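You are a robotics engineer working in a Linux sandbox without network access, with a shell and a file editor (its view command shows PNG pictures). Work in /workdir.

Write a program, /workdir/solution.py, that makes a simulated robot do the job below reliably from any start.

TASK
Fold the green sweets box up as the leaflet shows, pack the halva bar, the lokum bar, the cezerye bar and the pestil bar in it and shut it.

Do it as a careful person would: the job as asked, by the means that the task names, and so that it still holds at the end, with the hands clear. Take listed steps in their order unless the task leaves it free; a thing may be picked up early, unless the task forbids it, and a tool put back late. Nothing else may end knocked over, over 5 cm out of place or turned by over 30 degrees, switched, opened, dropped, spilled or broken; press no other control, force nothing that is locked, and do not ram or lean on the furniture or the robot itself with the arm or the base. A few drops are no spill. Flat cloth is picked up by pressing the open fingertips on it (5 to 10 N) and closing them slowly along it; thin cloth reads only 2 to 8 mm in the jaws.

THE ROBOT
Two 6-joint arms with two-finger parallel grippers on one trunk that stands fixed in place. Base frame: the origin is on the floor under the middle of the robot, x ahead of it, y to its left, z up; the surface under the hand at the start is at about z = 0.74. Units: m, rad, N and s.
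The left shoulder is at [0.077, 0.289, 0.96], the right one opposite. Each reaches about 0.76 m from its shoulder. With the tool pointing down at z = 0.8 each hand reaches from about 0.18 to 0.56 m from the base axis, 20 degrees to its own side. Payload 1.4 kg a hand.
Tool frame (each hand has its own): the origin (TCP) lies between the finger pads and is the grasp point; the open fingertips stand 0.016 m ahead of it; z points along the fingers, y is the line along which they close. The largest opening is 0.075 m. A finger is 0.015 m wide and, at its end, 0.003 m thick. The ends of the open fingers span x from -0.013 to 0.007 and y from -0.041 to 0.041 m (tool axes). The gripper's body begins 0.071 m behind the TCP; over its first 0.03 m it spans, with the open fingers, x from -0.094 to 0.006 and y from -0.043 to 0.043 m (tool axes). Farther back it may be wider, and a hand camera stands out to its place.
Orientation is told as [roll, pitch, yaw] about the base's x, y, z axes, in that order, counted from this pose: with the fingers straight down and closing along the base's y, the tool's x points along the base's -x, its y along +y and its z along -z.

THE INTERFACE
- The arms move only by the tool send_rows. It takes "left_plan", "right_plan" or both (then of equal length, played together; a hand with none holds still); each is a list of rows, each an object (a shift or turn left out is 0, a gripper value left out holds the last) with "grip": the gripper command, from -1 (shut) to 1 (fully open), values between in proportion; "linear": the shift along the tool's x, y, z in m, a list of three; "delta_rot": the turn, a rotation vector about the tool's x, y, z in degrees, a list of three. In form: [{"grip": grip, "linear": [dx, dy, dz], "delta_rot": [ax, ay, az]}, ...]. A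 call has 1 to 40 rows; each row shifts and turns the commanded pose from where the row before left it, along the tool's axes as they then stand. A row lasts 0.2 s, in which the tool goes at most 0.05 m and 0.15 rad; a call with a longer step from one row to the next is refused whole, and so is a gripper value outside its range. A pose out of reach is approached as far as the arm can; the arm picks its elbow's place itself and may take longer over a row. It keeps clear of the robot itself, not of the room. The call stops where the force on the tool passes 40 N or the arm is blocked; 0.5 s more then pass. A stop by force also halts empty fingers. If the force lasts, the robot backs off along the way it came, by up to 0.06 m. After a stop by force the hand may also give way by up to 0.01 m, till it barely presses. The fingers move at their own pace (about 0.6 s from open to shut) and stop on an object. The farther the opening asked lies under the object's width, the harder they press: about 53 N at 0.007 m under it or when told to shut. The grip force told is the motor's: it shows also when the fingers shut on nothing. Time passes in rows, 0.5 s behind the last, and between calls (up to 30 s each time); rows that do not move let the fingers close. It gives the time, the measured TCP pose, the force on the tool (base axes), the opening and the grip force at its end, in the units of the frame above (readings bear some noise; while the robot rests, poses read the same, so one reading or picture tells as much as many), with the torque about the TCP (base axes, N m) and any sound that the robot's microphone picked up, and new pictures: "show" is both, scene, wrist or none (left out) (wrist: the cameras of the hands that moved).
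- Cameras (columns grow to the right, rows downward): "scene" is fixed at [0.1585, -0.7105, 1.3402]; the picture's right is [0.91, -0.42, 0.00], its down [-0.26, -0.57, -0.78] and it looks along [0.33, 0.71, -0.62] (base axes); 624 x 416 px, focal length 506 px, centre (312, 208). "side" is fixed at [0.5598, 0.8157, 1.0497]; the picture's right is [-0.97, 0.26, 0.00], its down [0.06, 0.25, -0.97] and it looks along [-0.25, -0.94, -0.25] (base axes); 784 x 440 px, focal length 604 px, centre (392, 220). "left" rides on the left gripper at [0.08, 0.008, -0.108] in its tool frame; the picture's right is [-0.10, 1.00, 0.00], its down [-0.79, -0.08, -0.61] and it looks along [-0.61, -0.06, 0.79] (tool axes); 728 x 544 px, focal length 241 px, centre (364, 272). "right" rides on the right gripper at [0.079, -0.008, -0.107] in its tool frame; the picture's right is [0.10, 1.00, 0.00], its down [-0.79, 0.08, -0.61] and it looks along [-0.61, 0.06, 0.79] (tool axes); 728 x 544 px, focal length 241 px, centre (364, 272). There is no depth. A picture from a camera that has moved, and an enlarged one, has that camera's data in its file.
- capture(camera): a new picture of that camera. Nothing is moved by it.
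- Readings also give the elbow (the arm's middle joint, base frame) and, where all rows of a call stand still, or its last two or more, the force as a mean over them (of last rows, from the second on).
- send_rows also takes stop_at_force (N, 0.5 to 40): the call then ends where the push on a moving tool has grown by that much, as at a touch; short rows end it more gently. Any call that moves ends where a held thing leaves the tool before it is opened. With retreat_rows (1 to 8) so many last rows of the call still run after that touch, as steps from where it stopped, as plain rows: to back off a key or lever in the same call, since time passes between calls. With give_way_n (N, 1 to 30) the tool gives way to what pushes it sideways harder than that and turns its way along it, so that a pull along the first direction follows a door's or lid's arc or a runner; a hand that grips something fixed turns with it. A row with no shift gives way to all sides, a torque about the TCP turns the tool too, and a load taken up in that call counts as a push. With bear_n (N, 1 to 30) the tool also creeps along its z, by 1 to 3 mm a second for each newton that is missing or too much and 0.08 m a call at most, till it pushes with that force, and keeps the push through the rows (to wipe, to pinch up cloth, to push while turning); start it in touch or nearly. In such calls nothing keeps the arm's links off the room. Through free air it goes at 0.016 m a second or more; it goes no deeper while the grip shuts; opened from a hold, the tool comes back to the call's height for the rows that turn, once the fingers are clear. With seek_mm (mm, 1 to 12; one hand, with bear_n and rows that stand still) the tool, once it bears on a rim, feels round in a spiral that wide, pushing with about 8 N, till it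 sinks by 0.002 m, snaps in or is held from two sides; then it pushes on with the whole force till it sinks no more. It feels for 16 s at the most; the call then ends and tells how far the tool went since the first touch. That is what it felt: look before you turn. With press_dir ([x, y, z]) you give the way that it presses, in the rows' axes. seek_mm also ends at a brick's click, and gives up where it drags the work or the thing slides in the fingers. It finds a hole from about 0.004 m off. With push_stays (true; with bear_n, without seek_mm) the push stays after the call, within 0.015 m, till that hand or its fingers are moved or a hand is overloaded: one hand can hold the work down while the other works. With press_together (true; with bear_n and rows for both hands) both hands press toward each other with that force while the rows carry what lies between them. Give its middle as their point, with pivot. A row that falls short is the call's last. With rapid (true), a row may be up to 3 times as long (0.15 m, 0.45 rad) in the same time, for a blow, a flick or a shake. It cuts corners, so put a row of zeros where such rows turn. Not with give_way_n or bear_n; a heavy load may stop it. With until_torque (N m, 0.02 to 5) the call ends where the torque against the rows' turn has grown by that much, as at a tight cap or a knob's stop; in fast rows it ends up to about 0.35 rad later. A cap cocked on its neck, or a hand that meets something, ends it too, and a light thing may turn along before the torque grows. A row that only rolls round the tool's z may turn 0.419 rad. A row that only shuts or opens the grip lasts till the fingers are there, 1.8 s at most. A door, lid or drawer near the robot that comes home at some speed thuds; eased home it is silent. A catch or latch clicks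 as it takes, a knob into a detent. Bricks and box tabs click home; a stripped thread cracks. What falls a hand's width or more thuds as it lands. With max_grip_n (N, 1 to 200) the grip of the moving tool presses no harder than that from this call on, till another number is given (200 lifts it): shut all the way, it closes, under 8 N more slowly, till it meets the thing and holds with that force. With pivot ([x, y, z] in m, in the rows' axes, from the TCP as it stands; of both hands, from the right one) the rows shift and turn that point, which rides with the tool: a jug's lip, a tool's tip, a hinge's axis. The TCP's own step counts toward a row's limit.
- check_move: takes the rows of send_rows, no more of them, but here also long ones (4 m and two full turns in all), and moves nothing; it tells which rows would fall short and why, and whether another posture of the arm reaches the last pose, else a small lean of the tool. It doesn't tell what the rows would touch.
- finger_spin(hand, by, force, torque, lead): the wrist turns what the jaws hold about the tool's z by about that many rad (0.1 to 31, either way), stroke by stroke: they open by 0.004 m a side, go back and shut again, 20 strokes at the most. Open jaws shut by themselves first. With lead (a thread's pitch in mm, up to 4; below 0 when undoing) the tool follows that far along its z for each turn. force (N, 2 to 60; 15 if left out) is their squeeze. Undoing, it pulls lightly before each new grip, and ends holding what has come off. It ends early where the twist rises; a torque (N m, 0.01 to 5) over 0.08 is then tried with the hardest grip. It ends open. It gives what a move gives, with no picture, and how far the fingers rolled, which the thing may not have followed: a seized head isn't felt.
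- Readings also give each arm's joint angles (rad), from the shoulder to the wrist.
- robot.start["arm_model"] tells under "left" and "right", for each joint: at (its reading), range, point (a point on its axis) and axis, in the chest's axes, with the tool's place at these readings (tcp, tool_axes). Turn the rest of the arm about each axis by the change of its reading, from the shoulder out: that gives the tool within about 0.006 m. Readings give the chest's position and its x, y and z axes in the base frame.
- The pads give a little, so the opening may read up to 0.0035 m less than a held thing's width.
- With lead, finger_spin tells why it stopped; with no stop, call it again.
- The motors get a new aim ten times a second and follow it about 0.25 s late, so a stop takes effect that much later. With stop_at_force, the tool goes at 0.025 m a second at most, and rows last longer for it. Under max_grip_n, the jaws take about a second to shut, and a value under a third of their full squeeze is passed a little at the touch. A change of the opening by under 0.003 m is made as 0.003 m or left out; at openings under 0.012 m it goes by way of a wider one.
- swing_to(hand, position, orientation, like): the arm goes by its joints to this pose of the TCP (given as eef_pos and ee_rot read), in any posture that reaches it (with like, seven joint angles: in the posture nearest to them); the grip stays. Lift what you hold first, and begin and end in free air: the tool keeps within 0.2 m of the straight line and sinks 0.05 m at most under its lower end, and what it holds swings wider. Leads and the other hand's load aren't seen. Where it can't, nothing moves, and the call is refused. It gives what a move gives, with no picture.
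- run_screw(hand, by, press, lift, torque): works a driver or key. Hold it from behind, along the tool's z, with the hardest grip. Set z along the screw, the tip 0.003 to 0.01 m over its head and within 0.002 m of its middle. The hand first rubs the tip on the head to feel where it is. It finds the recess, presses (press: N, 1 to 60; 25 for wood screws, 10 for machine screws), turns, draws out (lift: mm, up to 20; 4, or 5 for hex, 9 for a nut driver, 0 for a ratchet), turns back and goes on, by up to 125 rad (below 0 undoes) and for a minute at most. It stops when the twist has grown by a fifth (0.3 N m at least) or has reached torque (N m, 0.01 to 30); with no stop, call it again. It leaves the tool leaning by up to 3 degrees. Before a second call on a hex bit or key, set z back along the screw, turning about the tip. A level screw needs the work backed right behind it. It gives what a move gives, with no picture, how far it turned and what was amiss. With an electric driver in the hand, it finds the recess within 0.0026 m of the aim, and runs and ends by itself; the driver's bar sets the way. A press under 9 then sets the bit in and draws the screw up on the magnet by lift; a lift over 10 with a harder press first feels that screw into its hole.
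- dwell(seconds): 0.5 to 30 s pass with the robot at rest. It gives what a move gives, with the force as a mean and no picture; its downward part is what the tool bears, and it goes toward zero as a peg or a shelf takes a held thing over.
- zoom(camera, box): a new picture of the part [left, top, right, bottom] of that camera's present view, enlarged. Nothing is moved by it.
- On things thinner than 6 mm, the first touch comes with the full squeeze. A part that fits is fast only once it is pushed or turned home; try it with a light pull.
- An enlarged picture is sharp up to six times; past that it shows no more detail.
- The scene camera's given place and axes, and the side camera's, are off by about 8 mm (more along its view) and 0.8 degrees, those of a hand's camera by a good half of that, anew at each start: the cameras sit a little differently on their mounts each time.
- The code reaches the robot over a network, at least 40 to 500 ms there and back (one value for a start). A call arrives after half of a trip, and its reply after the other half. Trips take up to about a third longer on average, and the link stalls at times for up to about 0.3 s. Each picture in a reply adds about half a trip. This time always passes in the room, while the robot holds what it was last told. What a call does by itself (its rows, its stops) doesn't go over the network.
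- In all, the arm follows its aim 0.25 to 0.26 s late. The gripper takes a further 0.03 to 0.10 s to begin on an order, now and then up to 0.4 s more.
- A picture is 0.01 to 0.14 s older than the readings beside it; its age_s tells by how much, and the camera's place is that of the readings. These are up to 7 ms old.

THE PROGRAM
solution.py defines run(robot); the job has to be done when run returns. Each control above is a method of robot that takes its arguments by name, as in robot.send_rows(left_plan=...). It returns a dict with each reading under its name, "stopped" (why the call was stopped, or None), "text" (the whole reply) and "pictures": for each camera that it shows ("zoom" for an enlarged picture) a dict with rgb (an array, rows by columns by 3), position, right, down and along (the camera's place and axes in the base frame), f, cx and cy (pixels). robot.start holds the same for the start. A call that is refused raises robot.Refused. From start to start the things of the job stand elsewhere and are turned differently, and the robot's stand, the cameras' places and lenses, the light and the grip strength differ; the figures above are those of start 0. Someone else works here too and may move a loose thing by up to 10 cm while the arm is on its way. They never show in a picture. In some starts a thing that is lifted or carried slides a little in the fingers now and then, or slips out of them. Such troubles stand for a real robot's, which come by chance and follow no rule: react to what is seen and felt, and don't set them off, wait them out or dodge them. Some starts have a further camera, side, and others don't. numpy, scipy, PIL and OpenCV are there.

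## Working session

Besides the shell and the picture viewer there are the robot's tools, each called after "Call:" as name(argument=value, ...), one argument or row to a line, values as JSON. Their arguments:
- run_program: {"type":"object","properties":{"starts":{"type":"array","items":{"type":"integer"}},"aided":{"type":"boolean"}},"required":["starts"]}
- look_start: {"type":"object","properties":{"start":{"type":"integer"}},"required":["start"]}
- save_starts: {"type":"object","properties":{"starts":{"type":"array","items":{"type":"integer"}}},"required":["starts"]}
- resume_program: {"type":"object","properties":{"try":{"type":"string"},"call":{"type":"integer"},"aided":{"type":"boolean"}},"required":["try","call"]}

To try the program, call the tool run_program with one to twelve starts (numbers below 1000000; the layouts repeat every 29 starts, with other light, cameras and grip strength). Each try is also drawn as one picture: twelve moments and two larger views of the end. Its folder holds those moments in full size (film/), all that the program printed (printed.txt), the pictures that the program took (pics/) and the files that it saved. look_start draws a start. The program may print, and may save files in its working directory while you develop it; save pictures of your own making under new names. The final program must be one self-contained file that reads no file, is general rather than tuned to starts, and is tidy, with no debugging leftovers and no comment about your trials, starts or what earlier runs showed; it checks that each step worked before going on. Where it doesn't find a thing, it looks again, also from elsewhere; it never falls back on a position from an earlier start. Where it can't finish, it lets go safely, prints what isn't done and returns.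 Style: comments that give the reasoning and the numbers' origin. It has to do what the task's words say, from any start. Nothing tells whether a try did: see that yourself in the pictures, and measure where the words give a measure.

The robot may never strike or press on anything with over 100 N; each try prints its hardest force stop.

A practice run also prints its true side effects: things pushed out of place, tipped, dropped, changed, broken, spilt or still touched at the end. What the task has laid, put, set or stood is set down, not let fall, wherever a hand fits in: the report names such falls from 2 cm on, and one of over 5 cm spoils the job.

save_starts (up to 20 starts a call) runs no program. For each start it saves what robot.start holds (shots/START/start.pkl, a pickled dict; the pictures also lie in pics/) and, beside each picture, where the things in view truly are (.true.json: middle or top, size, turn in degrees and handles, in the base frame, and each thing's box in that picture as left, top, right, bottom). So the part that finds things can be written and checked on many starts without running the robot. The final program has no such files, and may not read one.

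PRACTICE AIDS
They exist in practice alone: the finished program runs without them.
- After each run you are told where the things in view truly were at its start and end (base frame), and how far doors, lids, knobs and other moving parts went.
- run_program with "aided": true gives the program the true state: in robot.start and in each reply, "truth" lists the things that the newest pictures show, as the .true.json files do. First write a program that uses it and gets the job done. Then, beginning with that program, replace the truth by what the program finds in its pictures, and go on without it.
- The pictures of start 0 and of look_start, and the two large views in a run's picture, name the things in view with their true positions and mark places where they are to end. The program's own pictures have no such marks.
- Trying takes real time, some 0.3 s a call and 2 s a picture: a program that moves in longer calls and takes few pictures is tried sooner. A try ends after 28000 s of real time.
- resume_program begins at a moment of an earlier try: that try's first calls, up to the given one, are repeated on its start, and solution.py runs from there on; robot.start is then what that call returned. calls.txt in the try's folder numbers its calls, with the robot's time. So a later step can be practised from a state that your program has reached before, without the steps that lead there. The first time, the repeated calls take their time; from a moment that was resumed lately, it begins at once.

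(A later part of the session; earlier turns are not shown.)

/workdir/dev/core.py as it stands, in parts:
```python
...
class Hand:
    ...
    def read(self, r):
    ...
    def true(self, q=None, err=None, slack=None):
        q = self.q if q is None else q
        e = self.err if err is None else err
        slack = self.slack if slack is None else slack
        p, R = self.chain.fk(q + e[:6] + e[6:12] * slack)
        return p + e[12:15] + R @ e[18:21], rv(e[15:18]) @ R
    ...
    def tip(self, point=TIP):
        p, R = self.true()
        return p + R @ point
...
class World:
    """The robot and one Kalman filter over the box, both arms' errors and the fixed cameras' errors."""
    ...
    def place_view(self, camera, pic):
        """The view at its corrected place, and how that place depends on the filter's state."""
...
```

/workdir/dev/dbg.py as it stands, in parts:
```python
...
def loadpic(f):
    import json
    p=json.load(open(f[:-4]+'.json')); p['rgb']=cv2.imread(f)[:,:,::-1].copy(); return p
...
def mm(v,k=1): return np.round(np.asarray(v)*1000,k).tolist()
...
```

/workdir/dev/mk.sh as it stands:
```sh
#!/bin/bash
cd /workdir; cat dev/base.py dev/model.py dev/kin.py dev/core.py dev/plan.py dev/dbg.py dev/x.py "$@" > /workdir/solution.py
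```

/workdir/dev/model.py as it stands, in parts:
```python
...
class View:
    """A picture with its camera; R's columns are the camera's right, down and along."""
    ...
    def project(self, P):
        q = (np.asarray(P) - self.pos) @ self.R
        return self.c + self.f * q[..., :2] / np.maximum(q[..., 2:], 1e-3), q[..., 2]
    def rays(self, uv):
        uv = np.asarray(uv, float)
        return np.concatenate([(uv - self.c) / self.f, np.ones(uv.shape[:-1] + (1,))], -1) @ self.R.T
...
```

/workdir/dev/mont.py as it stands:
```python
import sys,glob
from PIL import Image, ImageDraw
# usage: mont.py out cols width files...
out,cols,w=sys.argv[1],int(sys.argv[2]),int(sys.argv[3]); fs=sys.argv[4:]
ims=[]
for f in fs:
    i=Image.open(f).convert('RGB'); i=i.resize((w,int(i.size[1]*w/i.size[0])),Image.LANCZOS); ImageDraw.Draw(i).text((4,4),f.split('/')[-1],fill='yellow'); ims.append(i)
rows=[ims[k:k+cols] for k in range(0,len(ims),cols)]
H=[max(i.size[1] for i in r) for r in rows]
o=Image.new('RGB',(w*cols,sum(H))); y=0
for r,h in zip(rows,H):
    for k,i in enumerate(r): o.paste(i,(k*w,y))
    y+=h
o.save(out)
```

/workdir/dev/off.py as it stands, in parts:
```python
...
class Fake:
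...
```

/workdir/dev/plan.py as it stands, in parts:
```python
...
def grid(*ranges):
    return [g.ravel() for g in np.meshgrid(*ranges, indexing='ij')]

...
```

```bash
cd /workdir; cat dev/plan.py dev/dbg.py dev/x.py dev/e11.py
```

```text
# ---------------------------------------------------------------- choosing poses and ways
def other(h):
    return HANDS[h == 'left']

def panel_blocks(box, skip=()):
    """A thin block for each panel that stands off the table."""
    out = []
    for name, R, t in zip(NAMES, *box.frames()):
        ring = PANELS[name]['outline']
        lo, hi = ring.min(0), ring.max(0)
        if name not in skip and (ring @ R[2, :2] + t[2]).max() > box.pos[2] + 0.003:
            out.append((t + R[:, :2] @ (lo + hi) / 2, R, np.r_[(hi - lo) / 2, CARD / 2]))
    return out

def shape_of(W, h, poses=None, opening=None):
    """The balls of an arm at the given poses, or as it stands."""
    hand = W.hands[h]
    p, R = map(np.array, zip(*(poses or [hand.true()])))
    return arm_balls(p, R, hand.chain.ik(p, R)[2], hand.width if opening is None else opening)

def ease(W, h, p, R, opening, blocks=None, mate=None, tips=0.0, floor=-1.0):
    """How well each pose suits, from 1 down: under 0 it is out of reach or touches something.
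    The last `tips` metres of the fingers may touch the box; poses under `floor` aren't worked out further."""
    _, room, joints = W.hands[h].chain.ik(p, R)
    score = np.minimum((room - 0.03) / 0.2, 1)
    k = np.flatnonzero(score > floor)
    if len(k) == 0:
        return score
    c, r = arm_balls(p[k], R[k], joints[k], opening)
    depth = np.r_[TIP[2] - hand_balls(opening)[:, 2], [1] * ARM_BALLS]
    # The margin wanted grows from the fingertips, whose place is known best, to the body of the hand.
    margin = np.clip(0.002 + 0.12 * depth, 0, 0.012)
    free = depth >= tips
    gap = np.where(free & (depth > 0.012), c[..., 2] - r - TABLE - CARD, 1)
    for b in TRUNK + list(W.things.values()):
        gap = np.minimum(gap, block_gap(c, r, b) - 0.003)
    for b in MOUNTS:
        gap[:, :-ARM_BALLS] = np.minimum(gap, block_gap(c, r, b))[:, :-ARM_BALLS]
    for b in panel_blocks(W.box) if blocks is None else blocks:
        gap = np.minimum(gap, np.where(free, block_gap(c, r, b), 1))
    score[k] = np.minimum(score[k], (gap / margin).min(1))
    mc, mr = shape_of(W, other(h)) if mate is None else mate
    for one in mc:
        near = score[k] > floor
        if near.any():
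            score[k[near]] = np.minimum(score[k[near]], (ball_gap(c[near], r, one[None], mr) - 0.002) / 0.016)
    return score

def dense(qs, step=0.035):
    out = [qs[0][None]]
    for a, b in zip(qs, qs[1:]):
        n = int(np.max(np.abs(b - a) * [1, 1, 1, 0.7, 0.6, 0.35]) / step) + 1
        out.append(a + (b - a) * np.arange(1, n + 1)[:, None] / n)
    return np.concatenate(out)

def find_way(W, h, goal, opening):
    """Joint waypoints from where the hand is to a pose: straight, over the top, or by a random detour."""
    hand = W.hands[h]
    chain, start = hand.chain, hand.true(hand.aim)
    a, b = chain.ik(*start)[0], chain.ik(*goal)[0]
    def worth(way):
        qs = dense(way)
        s = np.minimum(*(ease(W, h, *chain.poses(qs), w) for w in (opening, hand.width))) if abs(opening - hand.width) > 0.005 else ease(W, h, *chain.poses(qs), opening)
        # Near its two ends the way need not be better than they are.
        u = np.arange(len(s))
        want = np.minimum(0.9, np.minimum(s[0] - 0.15 + 0.1 * u, s[-1] - 0.15 + 0.1 * u[::-1]))
        return (s - want).min()
    def lifted(pose, by):
        q, room, _ = chain.ik(pose[0] + by, pose[1])
        return [q] if room > 0 else []
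    def ways():
        yield [a, b]
        for dz in (0.03, 0.06, 0.1):
            yield [a, *lifted(start, dz * UP), *lifted(goal, dz * UP), b]
            yield [a, *lifted(start, -dz * start[1][:, 2]), *lifted(goal, -dz * goal[1][:, 2]), b]
        rng = np.random.default_rng(0)
        for _ in range(60):
            via = (a + b) / 2 + rng.normal(0, 1, 6) * [0.3, 0.25, 0.25, 0.2, 0.2, 0.4] + [-0.2, -0.25, 0, 0, 0, 0]
            ends = [lifted(pose, rng.uniform(0.02, 0.09) * (UP - rng.uniform(0, 1.5) * pose[1][:, 2]) / 1.5) for pose in (start, goal)]
            yield [a, *ends[0], np.clip(via, chain.lo + 0.3, chain.hi - 0.3), *ends[1], b]
    best = -np.inf, None
    for way in ways():
        best = max(best, (worth(way), way), key=lambda t: t[0])
        if best[0] >= 0:
            break
    if best[0] < 0:
        note('tight way', h, round(best[0], 2))
    return best[1]

def travel(W, h, goal, opening):
    hand = W.hands[h]
    qs = dense(find_way(W, h, goal, opening), 0.085)[1:]
    before = hand.q.copy()
    W.play({h: hand.follow(list(zip(*hand.chain.poses(qs))), np.zeros((len(qs), 3)))}, {h: opening}, rest=3)
    # A free move shows how far each joint trails its command.
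    if not W.last['stopped']:
        for j in np.flatnonzero((np.abs(hand.q - before) > 0.03) & (np.abs(hand.sense) == 1)):
            k = int(hand.sense[j] > 0)
            hand.band[k, j] += 0.3 * np.clip(hand.cmd[j] - hand.q[j] - hand.band[k, j], -0.02, 0.02)

def leaning(lean, toward, spin):
    """Tool axes with the hand leaning by `lean` toward the bearing `toward`, camera first at bearing `spin` (degrees)."""
    lean, toward, spin = np.broadcast_arrays(*map(np.radians, (lean, toward, spin)))
    axis = np.stack([-np.sin(toward), np.cos(toward), 0 * toward], -1)
    return rv(axis * lean[..., None]) @ rv((spin - np.pi)[..., None] * UP) @ R0

def grid(*ranges):
    return [g.ravel() for g in np.meshgrid(*ranges, indexing='ij')]

def lowest_corner(R, opening=0.0):
    """The point of the fingertips that meets a level surface first."""
    down = -R[..., 2, :]
    return np.stack([0.0005 + 0.0055 * np.clip(down[..., 0] * 10, -1, 1), (opening / 2 + 0.0023) * np.clip(down[..., 1] * 10, -1, 1), 0 * down[..., 0] + TIP[2]], -1)

def park(W, h):
    s = 1 if h == 'left' else -1
    travel(W, h, (np.array([0.30, s * 0.33, 0.93]), leaning(15, 180 - s * 20, 180 - s * 20)), W.hands[h].opening)

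def choose_press(W, h, places, mate=None, blocks=None):
    """The best pose of the shut fingers on one of these places (listed best first)."""
    i, lean, toward, spin = grid(np.arange(len(places)), (10, 25, 38, 50), np.arange(0, 360, 30), np.arange(0, 360, 20))
    R = leaning(lean, toward, spin)
    p = np.array(places)[i] - (R @ lowest_corner(R)[..., None])[..., 0]
    s = ease(W, h, p, R, 0.0, blocks, mate, tips=0.012, floor=0.0)
    k = np.argmax(s - 0.004 * lean - 0.08 * i)
    return (p[k], R[k]), s[k]
TRUE={'front wall':'front','wall top':'top','inner wall':'inner','back wall':'back','lid':'lid','lid flap':'flap','left side':'side-','right side':'side+','left front ear':'fear-','right front ear':'fear+','left back ear':'bear-','right back ear':'bear+','left lid wing':'wing-','right lid wing':'wing+'}
def true_box(truth,prev=None):
    T={t['name']:t for t in truth}
    b=T['green sweets box']; ang=dict(prev.ang) if prev else {}
    for n,t in T.items():
        if n[17:] in TRUE: ang[TRUE[n[17:]]]=t['now']
    B=Box([*b['centre'][:2],0.7415],Rz(b['yaw']),ang); B.tilt=b.get('tilt'); B.z=b['centre'][2]
    B.known=[TRUE[n[17:]] for n in T if n[17:] in TRUE]
    return B
def draw(box,view,name=None,extra=None,up=1):
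    im=cv2.resize(view.rgb[:,:,::-1].copy(),None,fx=up,fy=up,interpolation=cv2.INTER_CUBIC)
    e=visible_edges(box,view)
    off,w=find_edges(view,e,0.002)
    for uv,ww,o,sc in zip(e['uv'],w,off,e['scale']):
        cv2.circle(im,tuple(np.round(((uv+0.5)*up-0.5)*16).astype(int).tolist()),16,(0,255,255) if ww>0 and abs(o)<max(1,0.001*sc) else (0,0,255),-1,cv2.LINE_AA,4)
    for P in (extra if extra is not None else []):
        uv=view.project(P)[0]; cv2.circle(im,tuple(np.round(((uv+0.5)*up-0.5)*16).astype(int).tolist()),32,(255,0,255),-1,cv2.LINE_AA,4)
    if name: cv2.imwrite(name,im)
    return im
def loadpic(f):
    import json
    p=json.load(open(f[:-4]+'.json')); p['rgb']=cv2.imread(f)[:,:,::-1].copy(); return p
LOG=open('log.txt','w')
def note(*a):
    print(*a,file=LOG,flush=True)
def mm(v,k=1): return np.round(np.asarray(v)*1000,k).tolist()
np.set_printoptions(suppress=True,linewidth=200)
def truth_note(W,r):
    if 'truth' in r:
        try:
            T=true_box(r['truth'])
            note('   truth',mm(T.pos[:2],0),round(T.yaw,1),'z',T.z,'tilt',T.tilt,{k:round(T.ang[k]) for k in T.known if abs(T.ang[k])>0.5})
        except KeyError: note('   no truth')
def look(W,cams,reaches=(0.012,0.006,0.003,0.002,0.0015),tag=None):
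    views=[]
    for c in cams:
        r=W.robot.capture(camera=c); views.append(W.place_view(c,r['pictures'][c]))
    info=W.update(views,reaches)
    b=W.box
    note('look',cams,info['all'],mm(b.pos),round(b.yaw,1),{k:round(v) for k,v in b.ang.items() if abs(v)>1.5}); truth_note(W,r)
    if tag:
        for v in views: draw(b,v,f'{tag}_{v.camera}.png',extra=[h.tip([0.006,s*(h.width/2+0.0012),0.016]) for h in W.hands.values() for s in(-1,1)])
    return views
def snap(W,cam,P,half,name):
    v=W.place_view(cam,W.robot.start['pictures'][cam]); (u,w),z=v.project(P)
    Wd,H=v.size; hw=min(max(half*v.f/z,Wd/12),Wd/2); hh=hw*H/Wd
    u=np.clip(u,hw,Wd-hw); w=np.clip(w,hh,H-hh)
    r=W.robot.zoom(camera=cam,box=[int(u-hw),int(w-hh),int(u+hw),int(w+hh)])
    cv2.imwrite(name+'.png',r['pictures']['zoom']['rgb'][:,:,::-1]); truth_note(W,r)
    return r
def say(W,h,tag='',point=TIP):
    H=W.hands[h]; p,R=H.true(); pa,Ra=H.true(H.aim)
    note(tag,h,'t',W.last['t'],'tip',np.round(W.box.local(p+R@point),1).tolist(),'off aim',mm(p+R@point-pa-Ra@point),'dq',mm(H.q-H.aim,0),'F',H.force.tolist(),'w',H.width)
def goto(W,h,P,R,push=None,point=TIP,step=0.02,n=None,opening=None,learn=False,tag=''):
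    H=W.hands[h]; q0=H.q.copy()
    poses=between(H.true(H.aim),pose_at(P,R,point),point,step,n=n)
    pushes=None if push is None else [H.push+(np.array(push)-H.push)*(i+1)/len(poses) for i in range(len(poses))]
    W.play({h:H.follow(poses,pushes)},None if opening is None else {h:opening},rest=3)
    if learn:
        for j in range(6):
            if abs(H.q[j]-q0[j])>0.03 and abs(H.sense[j])==1:
                k=int(H.sense[j]>0); H.band[k,j]+=0.4*(H.cmd[j]-H.q[j]-H.band[k,j])
    say(W,h,tag,point)
def find_tips(W,h):
    H=W.hands[h]
    v=W.place_view(h,W.robot.zoom(camera=h,box=[250,200,480,372])['pictures']['zoom'])
    im=cv2.GaussianBlur(v.rgb,(0,0),1).astype(int); mx=im.max(2); mn=im.min(2)
    dark=((mx<85)&(mx-mn<22)).astype(np.uint8)
    lab=cv2.connectedComponents(cv2.morphologyEx(dark,cv2.MORPH_OPEN,np.ones((3,3))))[1]
    tips=[]
    for sg in(-1,1):
        u=v.project(H.tip([0,sg*0.043,-0.02]))[0].astype(int)
        m=lab==lab[u[1],u[0]]; m[u[1]:]=0
        ys,xs=np.nonzero(m); k=ys<=ys.min()+3
        tips.append([xs[k].mean(),ys.min()])
    return v,np.array(tips)
def setup(robot):
    W=World(robot); T=true_box(robot.start['truth']); W.box=Box(T.pos,T.R)
    for h,H in W.hands.items():
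        v,tips=find_tips(W,h); p,R=H.true(); d=v.rays(tips)@R
        A=np.array([[-d[0,1],d[1,1]],[-(d[0,2]-.6*d[0,0]),d[1,2]-.6*d[1,0]]]); t=np.linalg.solve(A,[H.width+0.0032,0])
        eye=PEAK-(t[:,None]*d).mean(0); note(h,'eye shift',mm(eye-H.eye[0])); H.eye=(eye,H.eye[1])
    views=[W.place_view(c,p) for c,p in robot.start['pictures'].items()]
    info=W.update(views,(0.03,0.02,0.012,0.006,0.003,0.002,0.0015))
    note('start',info['all'],mm(W.box.pos),round(W.box.yaw,1)); truth_note(W,robot.start)
    return W

def lift_off(W,h,dz=0.03):
    H=W.hands[h]; p,R=H.true(H.aim)
    W.play({h:H.follow([(p+[0,0,z],R) for z in(0.002,0.006,0.012,dz)],[[0,0,0]]*4)})
def hold(W,h,x,y,R,F=12):
    H=W.hands[h]
    goto(W,h,W.box.at(x,y,50),R,opening=0,learn=True); look(W,[h])
    goto(W,h,W.box.at(x,y,12),R,learn=True)
    goto(W,h,W.box.at(x,y,2),R,push=[0,0,-F],step=0.004,tag='hold'); W.loosen(0.003,1)
def press(W,h,pose,F,side=np.zeros(3)):
    H=W.hands[h]; p,R=pose
    travel(W,h,(p+0.015*UP,R),0.0)
    poses=between(H.true(H.aim),pose,step=0.005)+[pose]*2
    k=np.clip(np.arange(len(poses))-len(poses)+4,0,3)/3
    W.play({h:H.follow(poses,k[:,None]*(side-F*UP))},rest=2); say(W,h,'press'); W.loosen(0.002,1)
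def angles(W,cam='scene'):
    T=true_box(W.robot.capture(camera=cam)['truth']); return {k:round(T.ang[k],1) for k in T.known if abs(T.ang[k])>0.5},T.tilt
def run(robot):
    W=setup(robot); B=lambda: W.box
    W.things['leaflet']=block((0.78,-0.15,0.87),(0.1,0.25,0.13))
    w=0.04
    tests=[('left','side-',(-141.5,10),180,0,36,(-30,0)),('left','wing-',(-129,185),180,-30,45,(-10,165)),
           ('left','flap',(0,271),90,0,36,(0,170)),('left','wing+',(120,216.5),69,21,45,(30,150)),
           ('right','fear-',(-115,-120.6),-90,0,50,(-60,0)),('right','fear+',(115,-120.6),-90,0,42,(50,0))]
    for h,name,(x,y),out,off,phi,hp in tests:
        H=W.hands[h]; g=other(h); park(W,g); park(W,h)
        def pose(d,z,flip):
            R=B().R@leaning(phi,out+off,out+off+flip); o=B().R@Rz(out)[:,0]; l=B().R@Rz(out+off)[:,0]
            c=np.array([0.0005-0.0055*np.clip(R[:,0]@o*5,-1,1),np.sign(R[:,1]@l)*w/2,0.016])
            return pose_at(B().at(x,y,z+2.3*np.sin(np.radians(phi)))+o*d/1000,R,c),c
        sc={f:ease(W,h,*map(np.array,zip(pose(10,0,f)[0],pose(-10,10,f)[0])),w,tips=0.02).min() for f in(90,-90)}
        f=max(sc,key=sc.get); note('TEST',name,'ease',round(sc[f],2))
        if sc[f]<0: continue
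        mate=shape_of(W,h,[pose(10,0,f)[0],pose(-15,15,f)[0]],w)
        ph,s=choose_press(W,g,[B().at(*hp,1.5),B().at(hp[0]/2,hp[1]*0.8,1.5),B().at(0,hp[1]*0.6,1.5)],mate); note('hold',round(s,2))
        if s<0: continue
        travel(W,g,(ph[0]+0.04*UP,ph[1]),0); W.loosen(0.003,1); look(W,[g]); press(W,g,ph,15)
        travel(W,h,pose(10,25,f)[0],w); W.loosen(0.003,1); look(W,[h])
        o=B().R@Rz(out)[:,0]
        def to(d,z,push,**kw):
            (p,R),c=pose(d,z,f); goto(W,h,p,R,point=np.zeros(3),push=push,**kw)
            r=robot.zoom(camera=h,box=[244,170,484,350]); cv2.imwrite(f's_{name}_{len(shots)}.png',r['pictures']['zoom']['rgb'][:,:,::-1]); shots.append(0); T=true_box(r['truth'])
            note('T in',round((B().at(x,y)-H.tip(c))@o*1000,1),'z',round(B().local(H.tip(c))[2],1),'F',round(H.force@o,1),H.force[2],{k:round(T.ang[k],1) for k in T.known if abs(T.ang[k])>0.5},mm(T.pos[:2],0))
        shots=[]
        to(8,-1.5,-3*UP,step=0.008)
        to(0,-1.5,-3*UP-4*o,n=3)
        to(0,-1.5,-3*UP-8*o,n=3)
        to(-3,-1.5,-3*UP-12*o,n=3)
        to(-3,7,-4*o,n=3)
        to(15,10,[0,0,0],n=3)
        lift_off(W,g); lift_off(W,h)
```

View /workdir/start0/pics/000_scene.png

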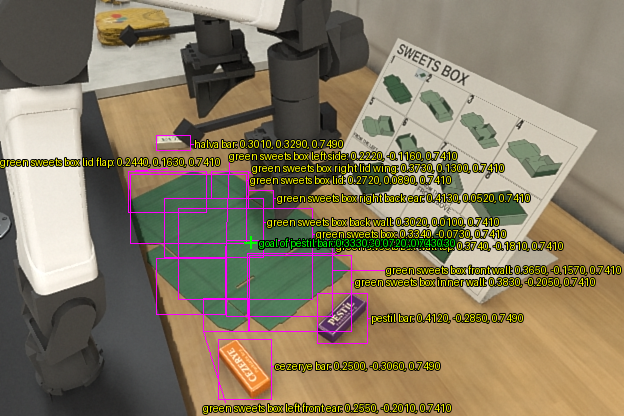

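```bash
cd /workdir; R=runs/020_start6; cat $R/log.txt | cut -c1-260 | head -40; cat dev/off.py; cat dev/t9.py; ls $R $R/film | head -70 | tr '\n' ' '
```

```text
left eye shift [20.0, -16.1, -51.1]
right eye shift [1.6, -2.3, 0.4]
start (914, 1456) [469.2, -64.0, 740.6] -6.4
   truth [464.0, -66.0] -7.0 z 0.741 tilt 0 {}
TEST side- ease 1.0
hold 1.0
look ['right'] (180, 257) [471.1, -62.7, 740.7] -6.3 {}
   truth [464.0, -66.0] -7.0 z 0.741 tilt 0 {}
press right t 16.0 tip [-35.5, -0.4, 0.1] off aim [0.3, -1.3, -2.1] dq [1.0, 3.0, 1.0, -3.0, 9.0, 3.0] F [3.0, -0.2, 19.3] w 0.0
STOP None ['left hand out of reach, approached as far as the arm can: row 18 (row 18: the arm would meet the other arm; short by 0.026 m and 0.122 rad)']
look ['left'] (33, 305) [470.0, -62.7, 740.6] -5.5 {}
   truth [464.0, -66.0] -7.0 z 0.741 tilt 0 {}
STOP None ['left hand out of reach, approached as far as the arm can: row 1 (row 1: the arm would meet the other arm; short by 0.016 m and 0.052 rad)']
 left t 22.2 tip [-121.8, 63.4, 212.8] off aim [0.0, 0.0, 0.0] dq [0.0, 0.0, 0.0, 0.0, 0.0, 0.0] F [-1.0, 10.4, -2.0] w 0.04
T in 13.3 z 189.4 F 2.0 -2.0 {} [464.0, -66.0]
STOP None ['left hand out of reach, approached as far as the arm can: row 1 (row 1: the arm would meet the other arm; short by 0.037 m and 0.07 rad)']
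 left t 23.8 tip [-121.8, 63.4, 212.9] off aim [0.0, 0.0, 0.0] dq [0.0, 0.0, 0.0, 0.0, 0.0, 0.0] F [-1.4, 9.0, -0.2] w 0.04
T in 13.3 z 189.5 F 2.3 -0.2 {} [464.0, -66.0]
STOP None ['left hand out of reach, approached as far as the arm can: row 1 (row 1: the arm would meet the other arm; short by 0.035 m and 0.07 rad)']
 left t 25.3 tip [-121.8, 63.4, 212.9] off aim [0.0, 0.0, 0.0] dq [0.0, 0.0, 0.0, 0.0, 0.0, 0.0] F [-0.4, 9.5, -0.8] w 0.04
T in 13.3 z 189.5 F 1.3 -0.8 {} [464.0, -66.0]
STOP None ['left hand out of reach, approached as far as the arm can: row 1 (row 1: the arm would meet the other arm; short by 0.034 m and 0.07 rad)']
 left t 26.8 tip [-121.8, 63.5, 213.0] off aim [0.0, 0.0, 0.0] dq [0.0, 0.0, 0.0, 0.0, 0.0, 0.0] F [0.1, 9.9, -0.3] w 0.04
T in 13.3 z 189.6 F 0.8 -0.3 {} [464.0, -66.0]
STOP None ['left hand out of reach, approached as far as the arm can: row 1 (row 1: the arm would meet the other arm; short by 0.034 m and 0.07 rad)']
 left t 28.2 tip [-121.8, 63.5, 213.0] off aim [0.0, 0.0, 0.0] dq [0.0, 0.0, 0.0, 0.0, 0.0, 0.0] F [-0.1, 9.3, -0.5] w 0.04
T in 13.3 z 189.6 F 1.0 -0.5 {} [464.0, -66.0]
STOP None ['left hand out of reach, approached as far as the arm can: row 1 (row 1: the arm would meet the other arm; short by 0.036 m and 0.07 rad)']
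 left t 29.6 tip [-121.8, 63.5, 213.0] off aim [0.0, 0.0, 0.0] dq [0.0, 0.0, 0.0, 0.0, 0.0, 0.0] F [0.5, 9.6, -0.9] w 0.04
T in 13.3 z 189.6 F 0.4 -0.9 {} [464.0, -66.0]
STOP None ['right hand out of reach, approached as far as the arm can: row 1 (row 1: the arm would meet the other arm; short by 0.036 m and 0.052 rad)']
STOP None ['left hand out of reach, approached as far as the arm can: row 4 (row 4: the arm would meet the other arm; short by 0.014 m and 0.0 rad)']
TEST wing- ease 1.0
hold 1.0
look ['right'] (130, 179) [469.6, -54.1, 740.5] -5.5 {}
   truth [466.0, -52.0] -6.0 z 0.742 tilt 0 {}
press right t 50.3 tip [11.3, 135.4, -7.9] off aim [11.0, -26.4, -12.8] dq [-5.0, 33.0, -29.0, 42.0, 122.0, -41.0] F [-9.9, -9.9, 36.2] w 0.0
look ['left'] (23, 289) [471.1, -58.2, 740.5] -6.3 {}
   truth [470.0, -43.0] -6.0 z 0.742 tilt 0 {}
 left t 57.2 tip [-111.1, 143.6, 43.9] off aim [21.9, -38.2, 18.3] dq [82.0, 16.0, -89.0, -29.0, -9.0, 46.0] F [-4.3, 4.7, 11.3] w 0.0398
import os,sys,pickle
os.makedirs('/tmp/off',exist_ok=True); _cwd=os.getcwd(); os.chdir('/tmp/off')
exec(''.join(open('/workdir/dev/'+f).read() for f in('base.py','model.py','kin.py','core.py','plan.py','dbg.py','x.py')))
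os.chdir(_cwd)
class Fake:
    def __init__(s,n): s.start=pickle.load(open(f'/workdir/shots/{n}/start.pkl','rb'))
exec(open('/workdir/dev/off.py').read())
W=World(Fake(0)); far=(np.zeros((0,1,3)),np.zeros(1))
E={'side+':((141.5,0),0,45),'side-':((-141.5,0),180,45),'front':((0,-160),-90,25),'flap':((0,271),90,55),'wing+':((129,185),0,15),'wing-':((-129,185),180,15)}
def wedge(name,h):
    (x,y),out,span=E[name]
    u,ramp,side,flip=grid((-1,0,1),(38,),np.arange(-40,41,10),(90,-90))
    R=W.box.R@Rz(out)@rv(np.radians(ramp)[:,None]*[0,1,0])@rv(np.radians(side)[:,None]*[1,0,0])@rv(np.radians(flip)[:,None]*UP)@R0
    o=W.box.R@Rz(out)[:,0]; t=np.cross(UP,o)
    s=np.sign(R[:,:,1]@o); c=np.stack([0*s,s*0.02,0*s+0.016],-1)
    P=W.box.at(x,y,0)+u[:,None]*t*span/1000
    sc=np.ones(len(u))
    for d in (0.01*o,-0.055*o+0.03*UP):
        sc=np.minimum(sc,ease(W,h,P+d-(R@c[...,None])[...,0],R,0.04,[],far,tips=0.012))
    return sc.max()
for x in (0.32,0.36,0.40,0.44):
  print('x',x)
  for yaw in (-90,-60,-45,-30,-15,0,30,45,60,90):
    row=[]
    for y in (-0.12,-0.04,0.04):
        W.box=Box((x,y,0.7415),Rz(yaw)); r=''
        for n in E:
            s=[wedge(n,h) for h in HANDS]; k=int(np.argmax(s)); r+='LR'[k] if s[k]>0.8 else 'lr'[k] if s[k]>0.3 else '.'
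        row.append(r)
    print('  ',yaw,*row)
runs/020_start6: calls.txt film film.png log.txt pics printed.txt s_fear-_0.png s_fear-_1.png s_fear-_2.png s_fear-_3.png s_fear-_4.png s_fear-_5.png s_flap_0.png s_flap_1.png s_flap_2.png s_flap_3.png s_flap_4.png s_flap_5.png s_side-_0.png s_side-_1.png s_side-_2.png s_side-_3.png s_side-_4.png s_side-_5.png s_wing-_0.png s_wing-_1.png s_wing-_2.png s_wing-_3.png s_wing-_4.png s_wing-_5.png solution.py  runs/020_start6/film: 00_0s.png 01_14s.png 02_27s.png 03_46s.png 04_60s.png 05_71s.png 06_87s.png 07_101s.png 08_115s.png 09_140s.png 10_158s.png 11_168s.png 
```

```bash
cd /workdir; R=runs/020_start6; ls $R/pics | head -8; python3 dev/mont.py /tmp/m.png 2 700 $R/pics/*_zoom.png 2>/dev/null; F=$(ls $R/pics/*zoom*.png | head -2); python3 dev/mont.py /tmp/m.png 2 600 $F $R/film/01_14s.png $R/film/02_27s.png
```

```text
000_left.json
000_left.png
000_right.json
000_right.png
000_scene.json
000_scene.png
000_side.json
000_side.png
```

View /tmp/m.png

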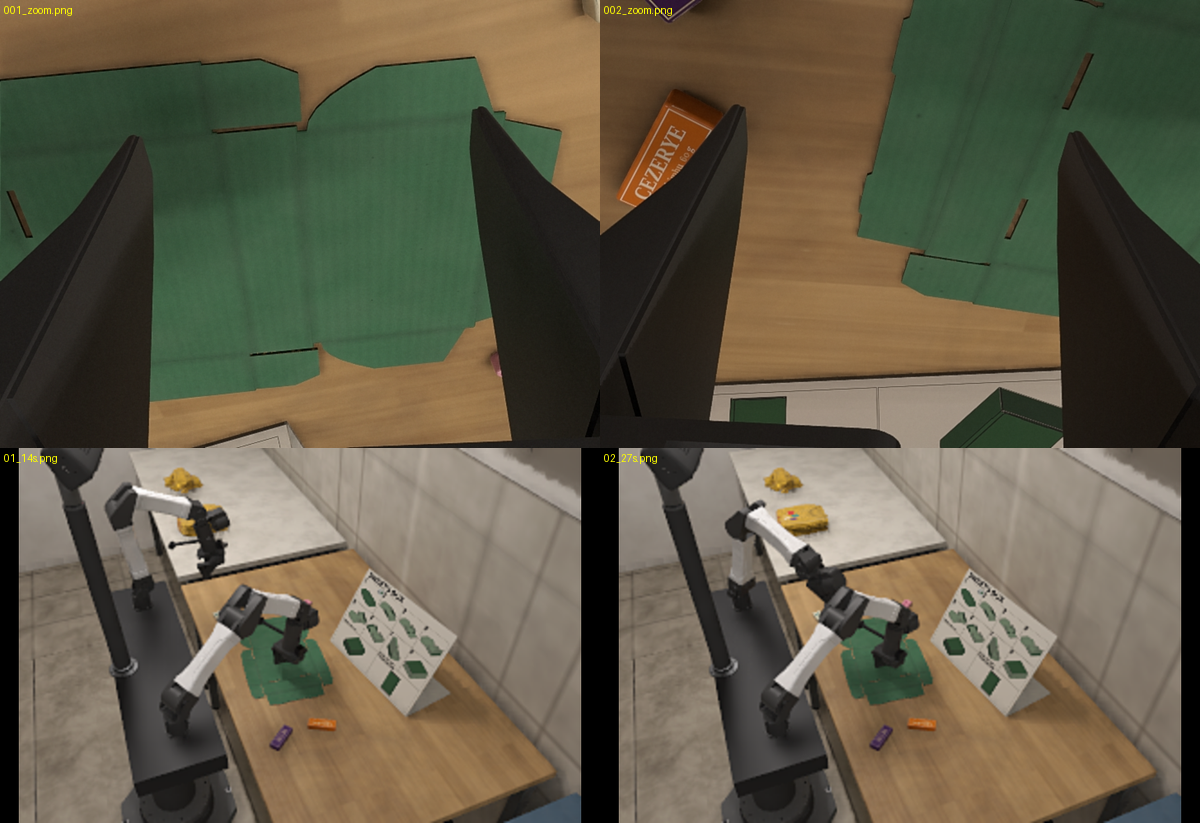

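```bash
cd /workdir; cat > dev/t10.py <<'E'
exec(open('/workdir/dev/off.py').read())
W=World(Fake(6)); H=W.hands['right']
v=W.place_view('right',loadpic('runs/020_start6/pics/002_zoom.png'))
im=cv2.GaussianBlur(v.rgb,(0,0),0.8).astype(int); mx=im.max(2); mn=im.min(2)
dark=((mx<72)&(mx-mn<20)).astype(np.uint8)
lab=cv2.connectedComponents(cv2.morphologyEx(dark,cv2.MORPH_OPEN,np.ones((3,3))))[1]
p,R=H.true(); eye=H.eye[0]+np.array([1.6,-2.3,0.4])/1000
print(v.size,v.f,H.width)
for sg in(-1,1):
    u=v.project(H.tip([0,sg*0.043,-0.02]))[0].astype(int)
    m=lab==lab[u[1],u[0]]; top=np.nonzero(m.any(1))[0].min()
    for dy in(0,2,5,10,20,30,40,50,60,80,100,120,150):
        xs=np.nonzero(m[top+dy])[0]; a,b=xs.min()-.5,xs.max()+.5
        inner,outer=(b,a) if sg<0 else (a,b)
        d=v.rays([[inner,top+dy],[outer,top+dy]])@R
        Pi=eye+d[0]*(sg*H.width/2-eye[1])/d[0,1]; Po=eye+d[1]*(0.006-eye[0])/d[1,0]
        print(sg,dy,'inner x,z',mm(Pi[[0,2]]),'outer y,z',mm([abs(Po[1])-H.width/2,Po[2]]))
E
python3 dev/t10.py
```

```text
[728 544] 761.6 0.0749
-1 0 inner x,z [8.6, 10.4] outer y,z [2.0, 14.5]
-1 2 inner x,z [6.8, 12.7] outer y,z [2.4, 13.7]
-1 5 inner x,z [4.3, 15.9] outer y,z [2.7, 12.6]
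-1 10 inner x,z [3.4, 15.6] outer y,z [3.2, 10.7]
-1 20 inner x,z [0.9, 16.0] outer y,z [3.6, 7.3]
-1 30 inner x,z [-1.0, 15.5] outer y,z [4.2, 3.9]
-1 40 inner x,z [-3.5, 15.8] outer y,z [4.8, 0.6]
-1 50 inner x,z [-5.5, 15.3] outer y,z [5.2, -2.5]
-1 60 inner x,z [-6.9, 13.9] outer y,z [5.8, -5.5]
-1 80 inner x,z [-9.1, 10.3] outer y,z [7.0, -11.2]
-1 100 inner x,z [-11.9, 7.6] outer y,z [9.0, -16.6]
-1 120 inner x,z [-14.6, 4.8] outer y,z [11.1, -21.6]
-1 150 inner x,z [-18.7, 0.8] outer y,z [14.2, -28.6]
1 0 inner x,z [8.3, 12.4] outer y,z [2.5, 16.3]
1 2 inner x,z [5.8, 15.4] outer y,z [3.1, 15.6]
1 5 inner x,z [4.8, 16.0] outer y,z [3.5, 14.6]
1 10 inner x,z [3.8, 15.7] outer y,z [3.9, 12.9]
1 20 inner x,z [1.5, 15.6] outer y,z [4.4, 9.6]
1 30 inner x,z [-0.8, 15.5] outer y,z [4.9, 6.4]
1 40 inner x,z [-3.2, 15.5] outer y,z [5.3, 3.3]
1 50 inner x,z [-5.3, 14.9] outer y,z [6.0, 0.4]
1 60 inner x,z [-6.6, 13.3] outer y,z [6.4, -2.5]
1 80 inner x,z [-9.1, 10.1] outer y,z [7.5, -8.0]
1 100 inner x,z [-11.7, 6.9] outer y,z [9.0, -13.0]
1 120 inner x,z [-14.6, 4.3] outer y,z [10.9, -17.7]
1 150 inner x,z [-18.3, -0.4] outer y,z [13.8, -24.3]
```

```bash
cd /workdir; cat > dev/eye.py <<'E'

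# ---------------------------------------------------------------- where each hand's camera sits
def _finger_outline():
    """Points (tool axes, y from the pad) round the end of a finger, as its own camera sees it."""
    line = np.array([(-18.5, 0, 0.2), (-9.1, 0, 10.2), (-5.3, 0, 15.5), (5.5, 0, 15.7), (6, 2.7, 15.3), (6, 6.9, -9.5), (6, 11, -19.5)]) / 1000
    parts = [(a + u * (b - a), b - a) for a, b, n in zip(line, line[1:], (6, 4, 8, 4, 16, 6)) for u in (np.arange(n) + 0.5) / n]
    return map(np.array, zip(*parts))
OUTLINE, OUTLINE_DIR = _finger_outline()

def find_eye(hand, pic):
    """The camera's place on the hand that makes both fingertips match the picture, and the match (0 to 1)."""
    v = View(pic)
    v.pos, v.R = hand.eye
    im = np.log(cv2.GaussianBlur(v.rgb.astype(np.float32), (0, 0), 0.7) + 12)
    points, normals, maps = [], [], []
    for s in (-1, 1):
        P = (OUTLINE + [0, hand.width / 2, 0]) * [1, s, 1]
        t = v.project(P + 0.01 * OUTLINE_DIR * [1, s, 1])[0] - v.project(P)[0]
        inside = v.project(np.array([(x, s * (hand.width / 2 + 0.002), z) for x in (-0.008, 0.0) for z in (-0.01, -0.02)]))[0]
        d = im - np.median(cv2.remap(im, *inside.astype(np.float32).T[:, None], cv2.INTER_LINEAR, borderMode=cv2.BORDER_REPLICATE)[0], 0)
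        # The finger is dark grey: whatever has a colour, or is much brighter, isn't finger.
        maps.append(np.tanh(3 * np.ptp(d, axis=2) + 0.7 * np.maximum(d.mean(2) - 0.2, 0)).astype(np.float32))
        points.append(P), normals.append(s * np.c_[-t[:, 1], t[:, 0]] / np.linalg.norm(t, axis=1, keepdims=True))
    shift = np.zeros(3)
    for span, count in ((0.015, 21), (0.003, 11), (0.0008, 9)):
        shifts = shift + np.array(grid(*[np.linspace(-span, span, count)] * 3)).T
        gap = max(1.2, v.f * span / count * 10)
        score = 0
        for P, normal, image in zip(points, normals, maps):
            uv = v.project(P - shifts[:, None])[0]
            for side in (1, -1):
                at = (uv + side * gap * normal).astype(np.float32)
                score += side * cv2.remap(image, at[..., 0], at[..., 1], cv2.INTER_LINEAR, borderMode=cv2.BORDER_REPLICATE).mean(1) / 2
        shift = shifts[np.argmax(score)]
    return v.pos + shift, score.max()
E
sed -i "s/'plan.py','dbg.py'/'plan.py','eye.py','dbg.py'/" dev/off.py; sed -i 's#dev/plan.py dev/dbg.py#dev/plan.py dev/eye.py dev/dbg.py#' dev/mk.sh
cat > dev/t10.py <<'E'
exec(open('/workdir/dev/off.py').read())
tiles=[]
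for n in range(29):
    W=World(Fake(n)); row=[]
    for h,H in W.hands.items():
        pic=W.robot.start['pictures'][h]; t0=time.time(); e,s=find_eye(H,pic); row+=[mm(e-H.eye[0]),round(float(s),2)]
        v=View(pic); v.pos,v.R=e,H.eye[1]
        im=cv2.resize(v.rgb[225:305,265:465,::-1],None,fx=2,fy=2,interpolation=cv2.INTER_CUBIC)
        for sg in(-1,1):
            for uv in v.project((OUTLINE+[0,H.width/2,0])*[1,sg,1])[0][::2]:
                cv2.circle(im,tuple(np.round(((uv-[265,225]+.5)*2-.5)*16).astype(int).tolist()),10,(0,255,255),-1,cv2.LINE_AA,4)
        tiles.append((s,im))
    print(n,*row,round(time.time()-t0,2))
W=World(Fake(6))
for h,f in(('left',1),('right',2)):
    H=W.hands[h]; e,s=find_eye(H,loadpic(f'runs/020_start6/pics/00{f}_zoom.png')); print(mm(e-H.eye[0]),s)
tiles.sort(key=lambda t:t[0]); T=[t[1] for t in tiles[:12]]
cv2.imwrite('/tmp/m.png',np.vstack([np.hstack(T[i:i+3]) for i in range(0,12,3)]))
E
python3 dev/t10.py
```

```text
0 [1.1, 8.8, -5.6] 0.05 [8.4, 8.4, 11.1] 0.07 0.11
1 [3.2, -8.1, 2.4] 0.06 [2.4, 9.9, 12.1] 0.07 0.11
2 [0.5, 11.6, 17.0] 0.04 [18.6, 1.4, -14.3] 0.05 0.1
3 [17.8, 2.5, -18.0] 0.05 [12.8, 7.3, 3.7] 0.06 0.11
4 [2.7, 9.3, 3.9] 0.06 [3.2, 14.1, 2.2] 0.08 0.1
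5 [7.0, -11.3, -0.7] 0.05 [15.4, -13.5, 13.3] 0.07 0.1
6 [11.6, -9.0, 0.6] 0.06 [0.2, -11.2, 18.4] 0.05 0.1
7 [8.6, -8.8, -12.9] 0.05 [17.0, -5.4, -13.5] 0.07 0.1
8 [3.8, 9.1, -7.9] 0.11 [15.1, 9.8, -2.6] 0.07 0.1
9 [6.9, 9.2, -5.3] 0.05 [2.5, 13.5, 7.7] 0.05 0.11
10 [4.7, 8.8, -0.1] 0.05 [18.8, 1.2, -14.3] 0.05 0.1
11 [3.0, -10.7, 4.3] 0.04 [6.0, -10.3, -1.1] 0.05 0.1
12 [1.6, -11.3, -1.8] 0.05 [-0.2, -10.5, 8.9] 0.05 0.11
13 [6.2, -12.2, 4.6] 0.04 [8.6, 7.5, -17.4] 0.07 0.1
14 [9.0, -11.6, 13.5] 0.05 [9.5, -8.2, 4.7] 0.05 0.11
15 [0.2, 8.8, 0.1] 0.05 [5.3, 9.1, 10.6] 0.05 0.1
16 [-2.7, 10.5, 1.2] 0.06 [3.3, -8.6, 17.4] 0.04 0.1
17 [3.9, -8.1, -1.7] 0.05 [-5.6, 14.4, 4.6] 0.08 0.11
18 [-0.6, -9.6, 10.7] 0.05 [5.8, 9.2, 7.6] 0.06 0.1
19 [15.0, -7.5, 10.1] 0.05 [11.2, 8.4, -9.9] 0.07 0.11
20 [17.0, 2.6, -12.9] 0.05 [7.7, 13.3, 6.8] 0.05 0.11
21 [0.8, 9.4, 4.8] 0.05 [-2.3, -12.2, 12.3] 0.05 0.11
22 [-8.1, 5.4, -5.6] 0.05 [4.1, 10.7, 13.5] 0.05 0.11
23 [17.6, 7.6, -10.1] 0.05 [0.1, 11.2, -8.2] 0.05 0.11
24 [17.0, -2.1, -17.2] 0.05 [9.2, -12.2, -4.7] 0.06 0.11
25 [4.7, -4.5, -9.2] 0.05 [9.4, 13.7, -10.4] 0.27 0.11
26 [7.0, -9.0, -8.3] 0.05 [7.5, -7.9, -4.1] 0.05 0.11
27 [15.0, -7.5, -6.7] 0.06 [3.6, -7.3, 8.8] 0.05 0.11
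28 [6.6, 11.1, -0.1] 0.05 [15.0, 6.2, 10.3] 0.05 0.11
[12.4, -9.8, -6.9] 0.03694445
[11.2, -8.6, -7.8] 0.023389682
```

View /tmp/m.png

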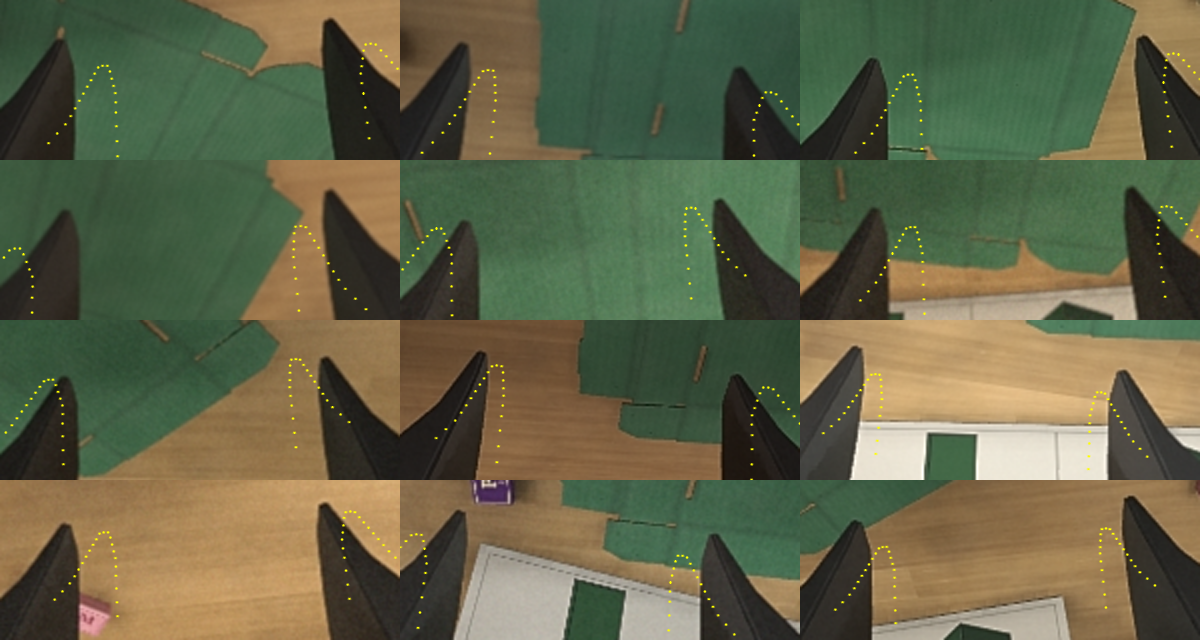

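```bash
cd /workdir; sed -i 's/normals.append(s \* np.c_\[-t\[:, 1\], t\[:, 0\]\]/normals.append(s * np.c_[t[:, 1], -t[:, 0]]/' dev/eye.py; python3 dev/t10.py | cut -c1-70 | paste - - 
```

```text
0 [2.1, 2.8, -6.0] 0.43 [9.5, -0.9, -4.9] 0.46 0.11	1 [1.1, 3.6, 3.8] 0.41 [-0.4, -1.3, 6.6] 0.5 0.1
2 [-0.2, 0.6, 4.7] 0.42 [-2.4, 1.7, 5.0] 0.47 0.1	3 [-6.0, 0.4, 6.4] 0.54 [2.6, 1.7, 0.1] 0.5 0.1
4 [-4.5, 3.4, 4.8] 0.42 [-1.1, 3.2, 0.9] 0.4 0.1	5 [0.9, -1.1, 0.1] 0.47 [-3.2, 0.0, 2.9] 0.5 0.1
6 [-0.4, -2.6, 3.4] 0.49 [1.9, -2.8, 2.6] 0.5 0.1	7 [3.4, 0.4, -1.0] 0.48 [-7.1, -4.1, 5.2] 0.47 0.1
8 [-6.5, 2.1, 3.3] 0.52 [4.1, 3.4, -3.7] 0.49 0.1	9 [3.6, 1.9, 4.0] 0.42 [-2.4, 0.4, -0.4] 0.48 0.1
10 [5.6, 3.9, -1.2] 0.47 [-0.9, 2.4, 4.6] 0.51 0.1	11 [-4.3, 0.9, 4.8] 0.41 [4.1, -2.1, -0.8] 0.47 0.11
12 [-2.6, -0.9, 5.2] 0.43 [2.3, -4.1, 1.1] 0.46 0.1	13 [-0.4, -3.0, 6.8] 0.53 [-6.0, 0.7, -0.8] 0.49 0.1
14 [9.5, 0.7, -3.2] 0.49 [-2.8, -1.3, 4.9] 0.49 0.1	15 [-0.2, 3.2, 0.8] 0.49 [4.5, 0.0, -2.4] 0.52 0.1
16 [-5.6, 1.5, 9.4] 0.49 [0.2, -0.4, 12.9] 0.48 0.1	17 [-0.2, 4.7, 2.8] 0.41 [5.2, -3.7, -8.1] 0.34 0.1
18 [-5.3, 4.1, 4.8] 0.52 [5.6, 2.1, -1.0] 0.54 0.1	19 [5.6, 0.2, -4.8] 0.5 [-2.2, 2.1, 3.3] 0.53 0.1
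20 [-6.0, 0.9, 6.1] 0.45 [4.7, 2.8, 0.2] 0.52 0.1	21 [0.8, 0.0, 3.1] 0.44 [0.0, -0.4, -1.9] 0.48 0.11
22 [-6.4, -2.1, 9.1] 0.51 [2.6, -0.8, -3.3] 0.47 0.11	23 [-9.7, 5.3, 1.3] 0.39 [-3.6, 0.9, 4.2] 0.5 0.1
24 [-4.5, -2.1, 2.3] 0.49 [-2.0, -4.9, 3.3] 0.44 0.1	25 [-2.2, 4.9, 5.5] 0.53 [12.2, -0.9, -15.4] 0.33 0.1
26 [-0.5, 0.6, 0.7] 0.47 [3.4, 0.0, 5.6] 0.55 0.11	27 [0.0, -0.2, 3.8] 0.53 [4.5, -2.6, 5.3] 0.48 0.11
28 [5.8, 2.3, 0.2] 0.51 [3.9, -2.3, -2.9] 0.39 0.1	[-0.6, -2.4, 2.3] 0.39077187
[1.5, -2.6, 0.9] 0.41403896	
```

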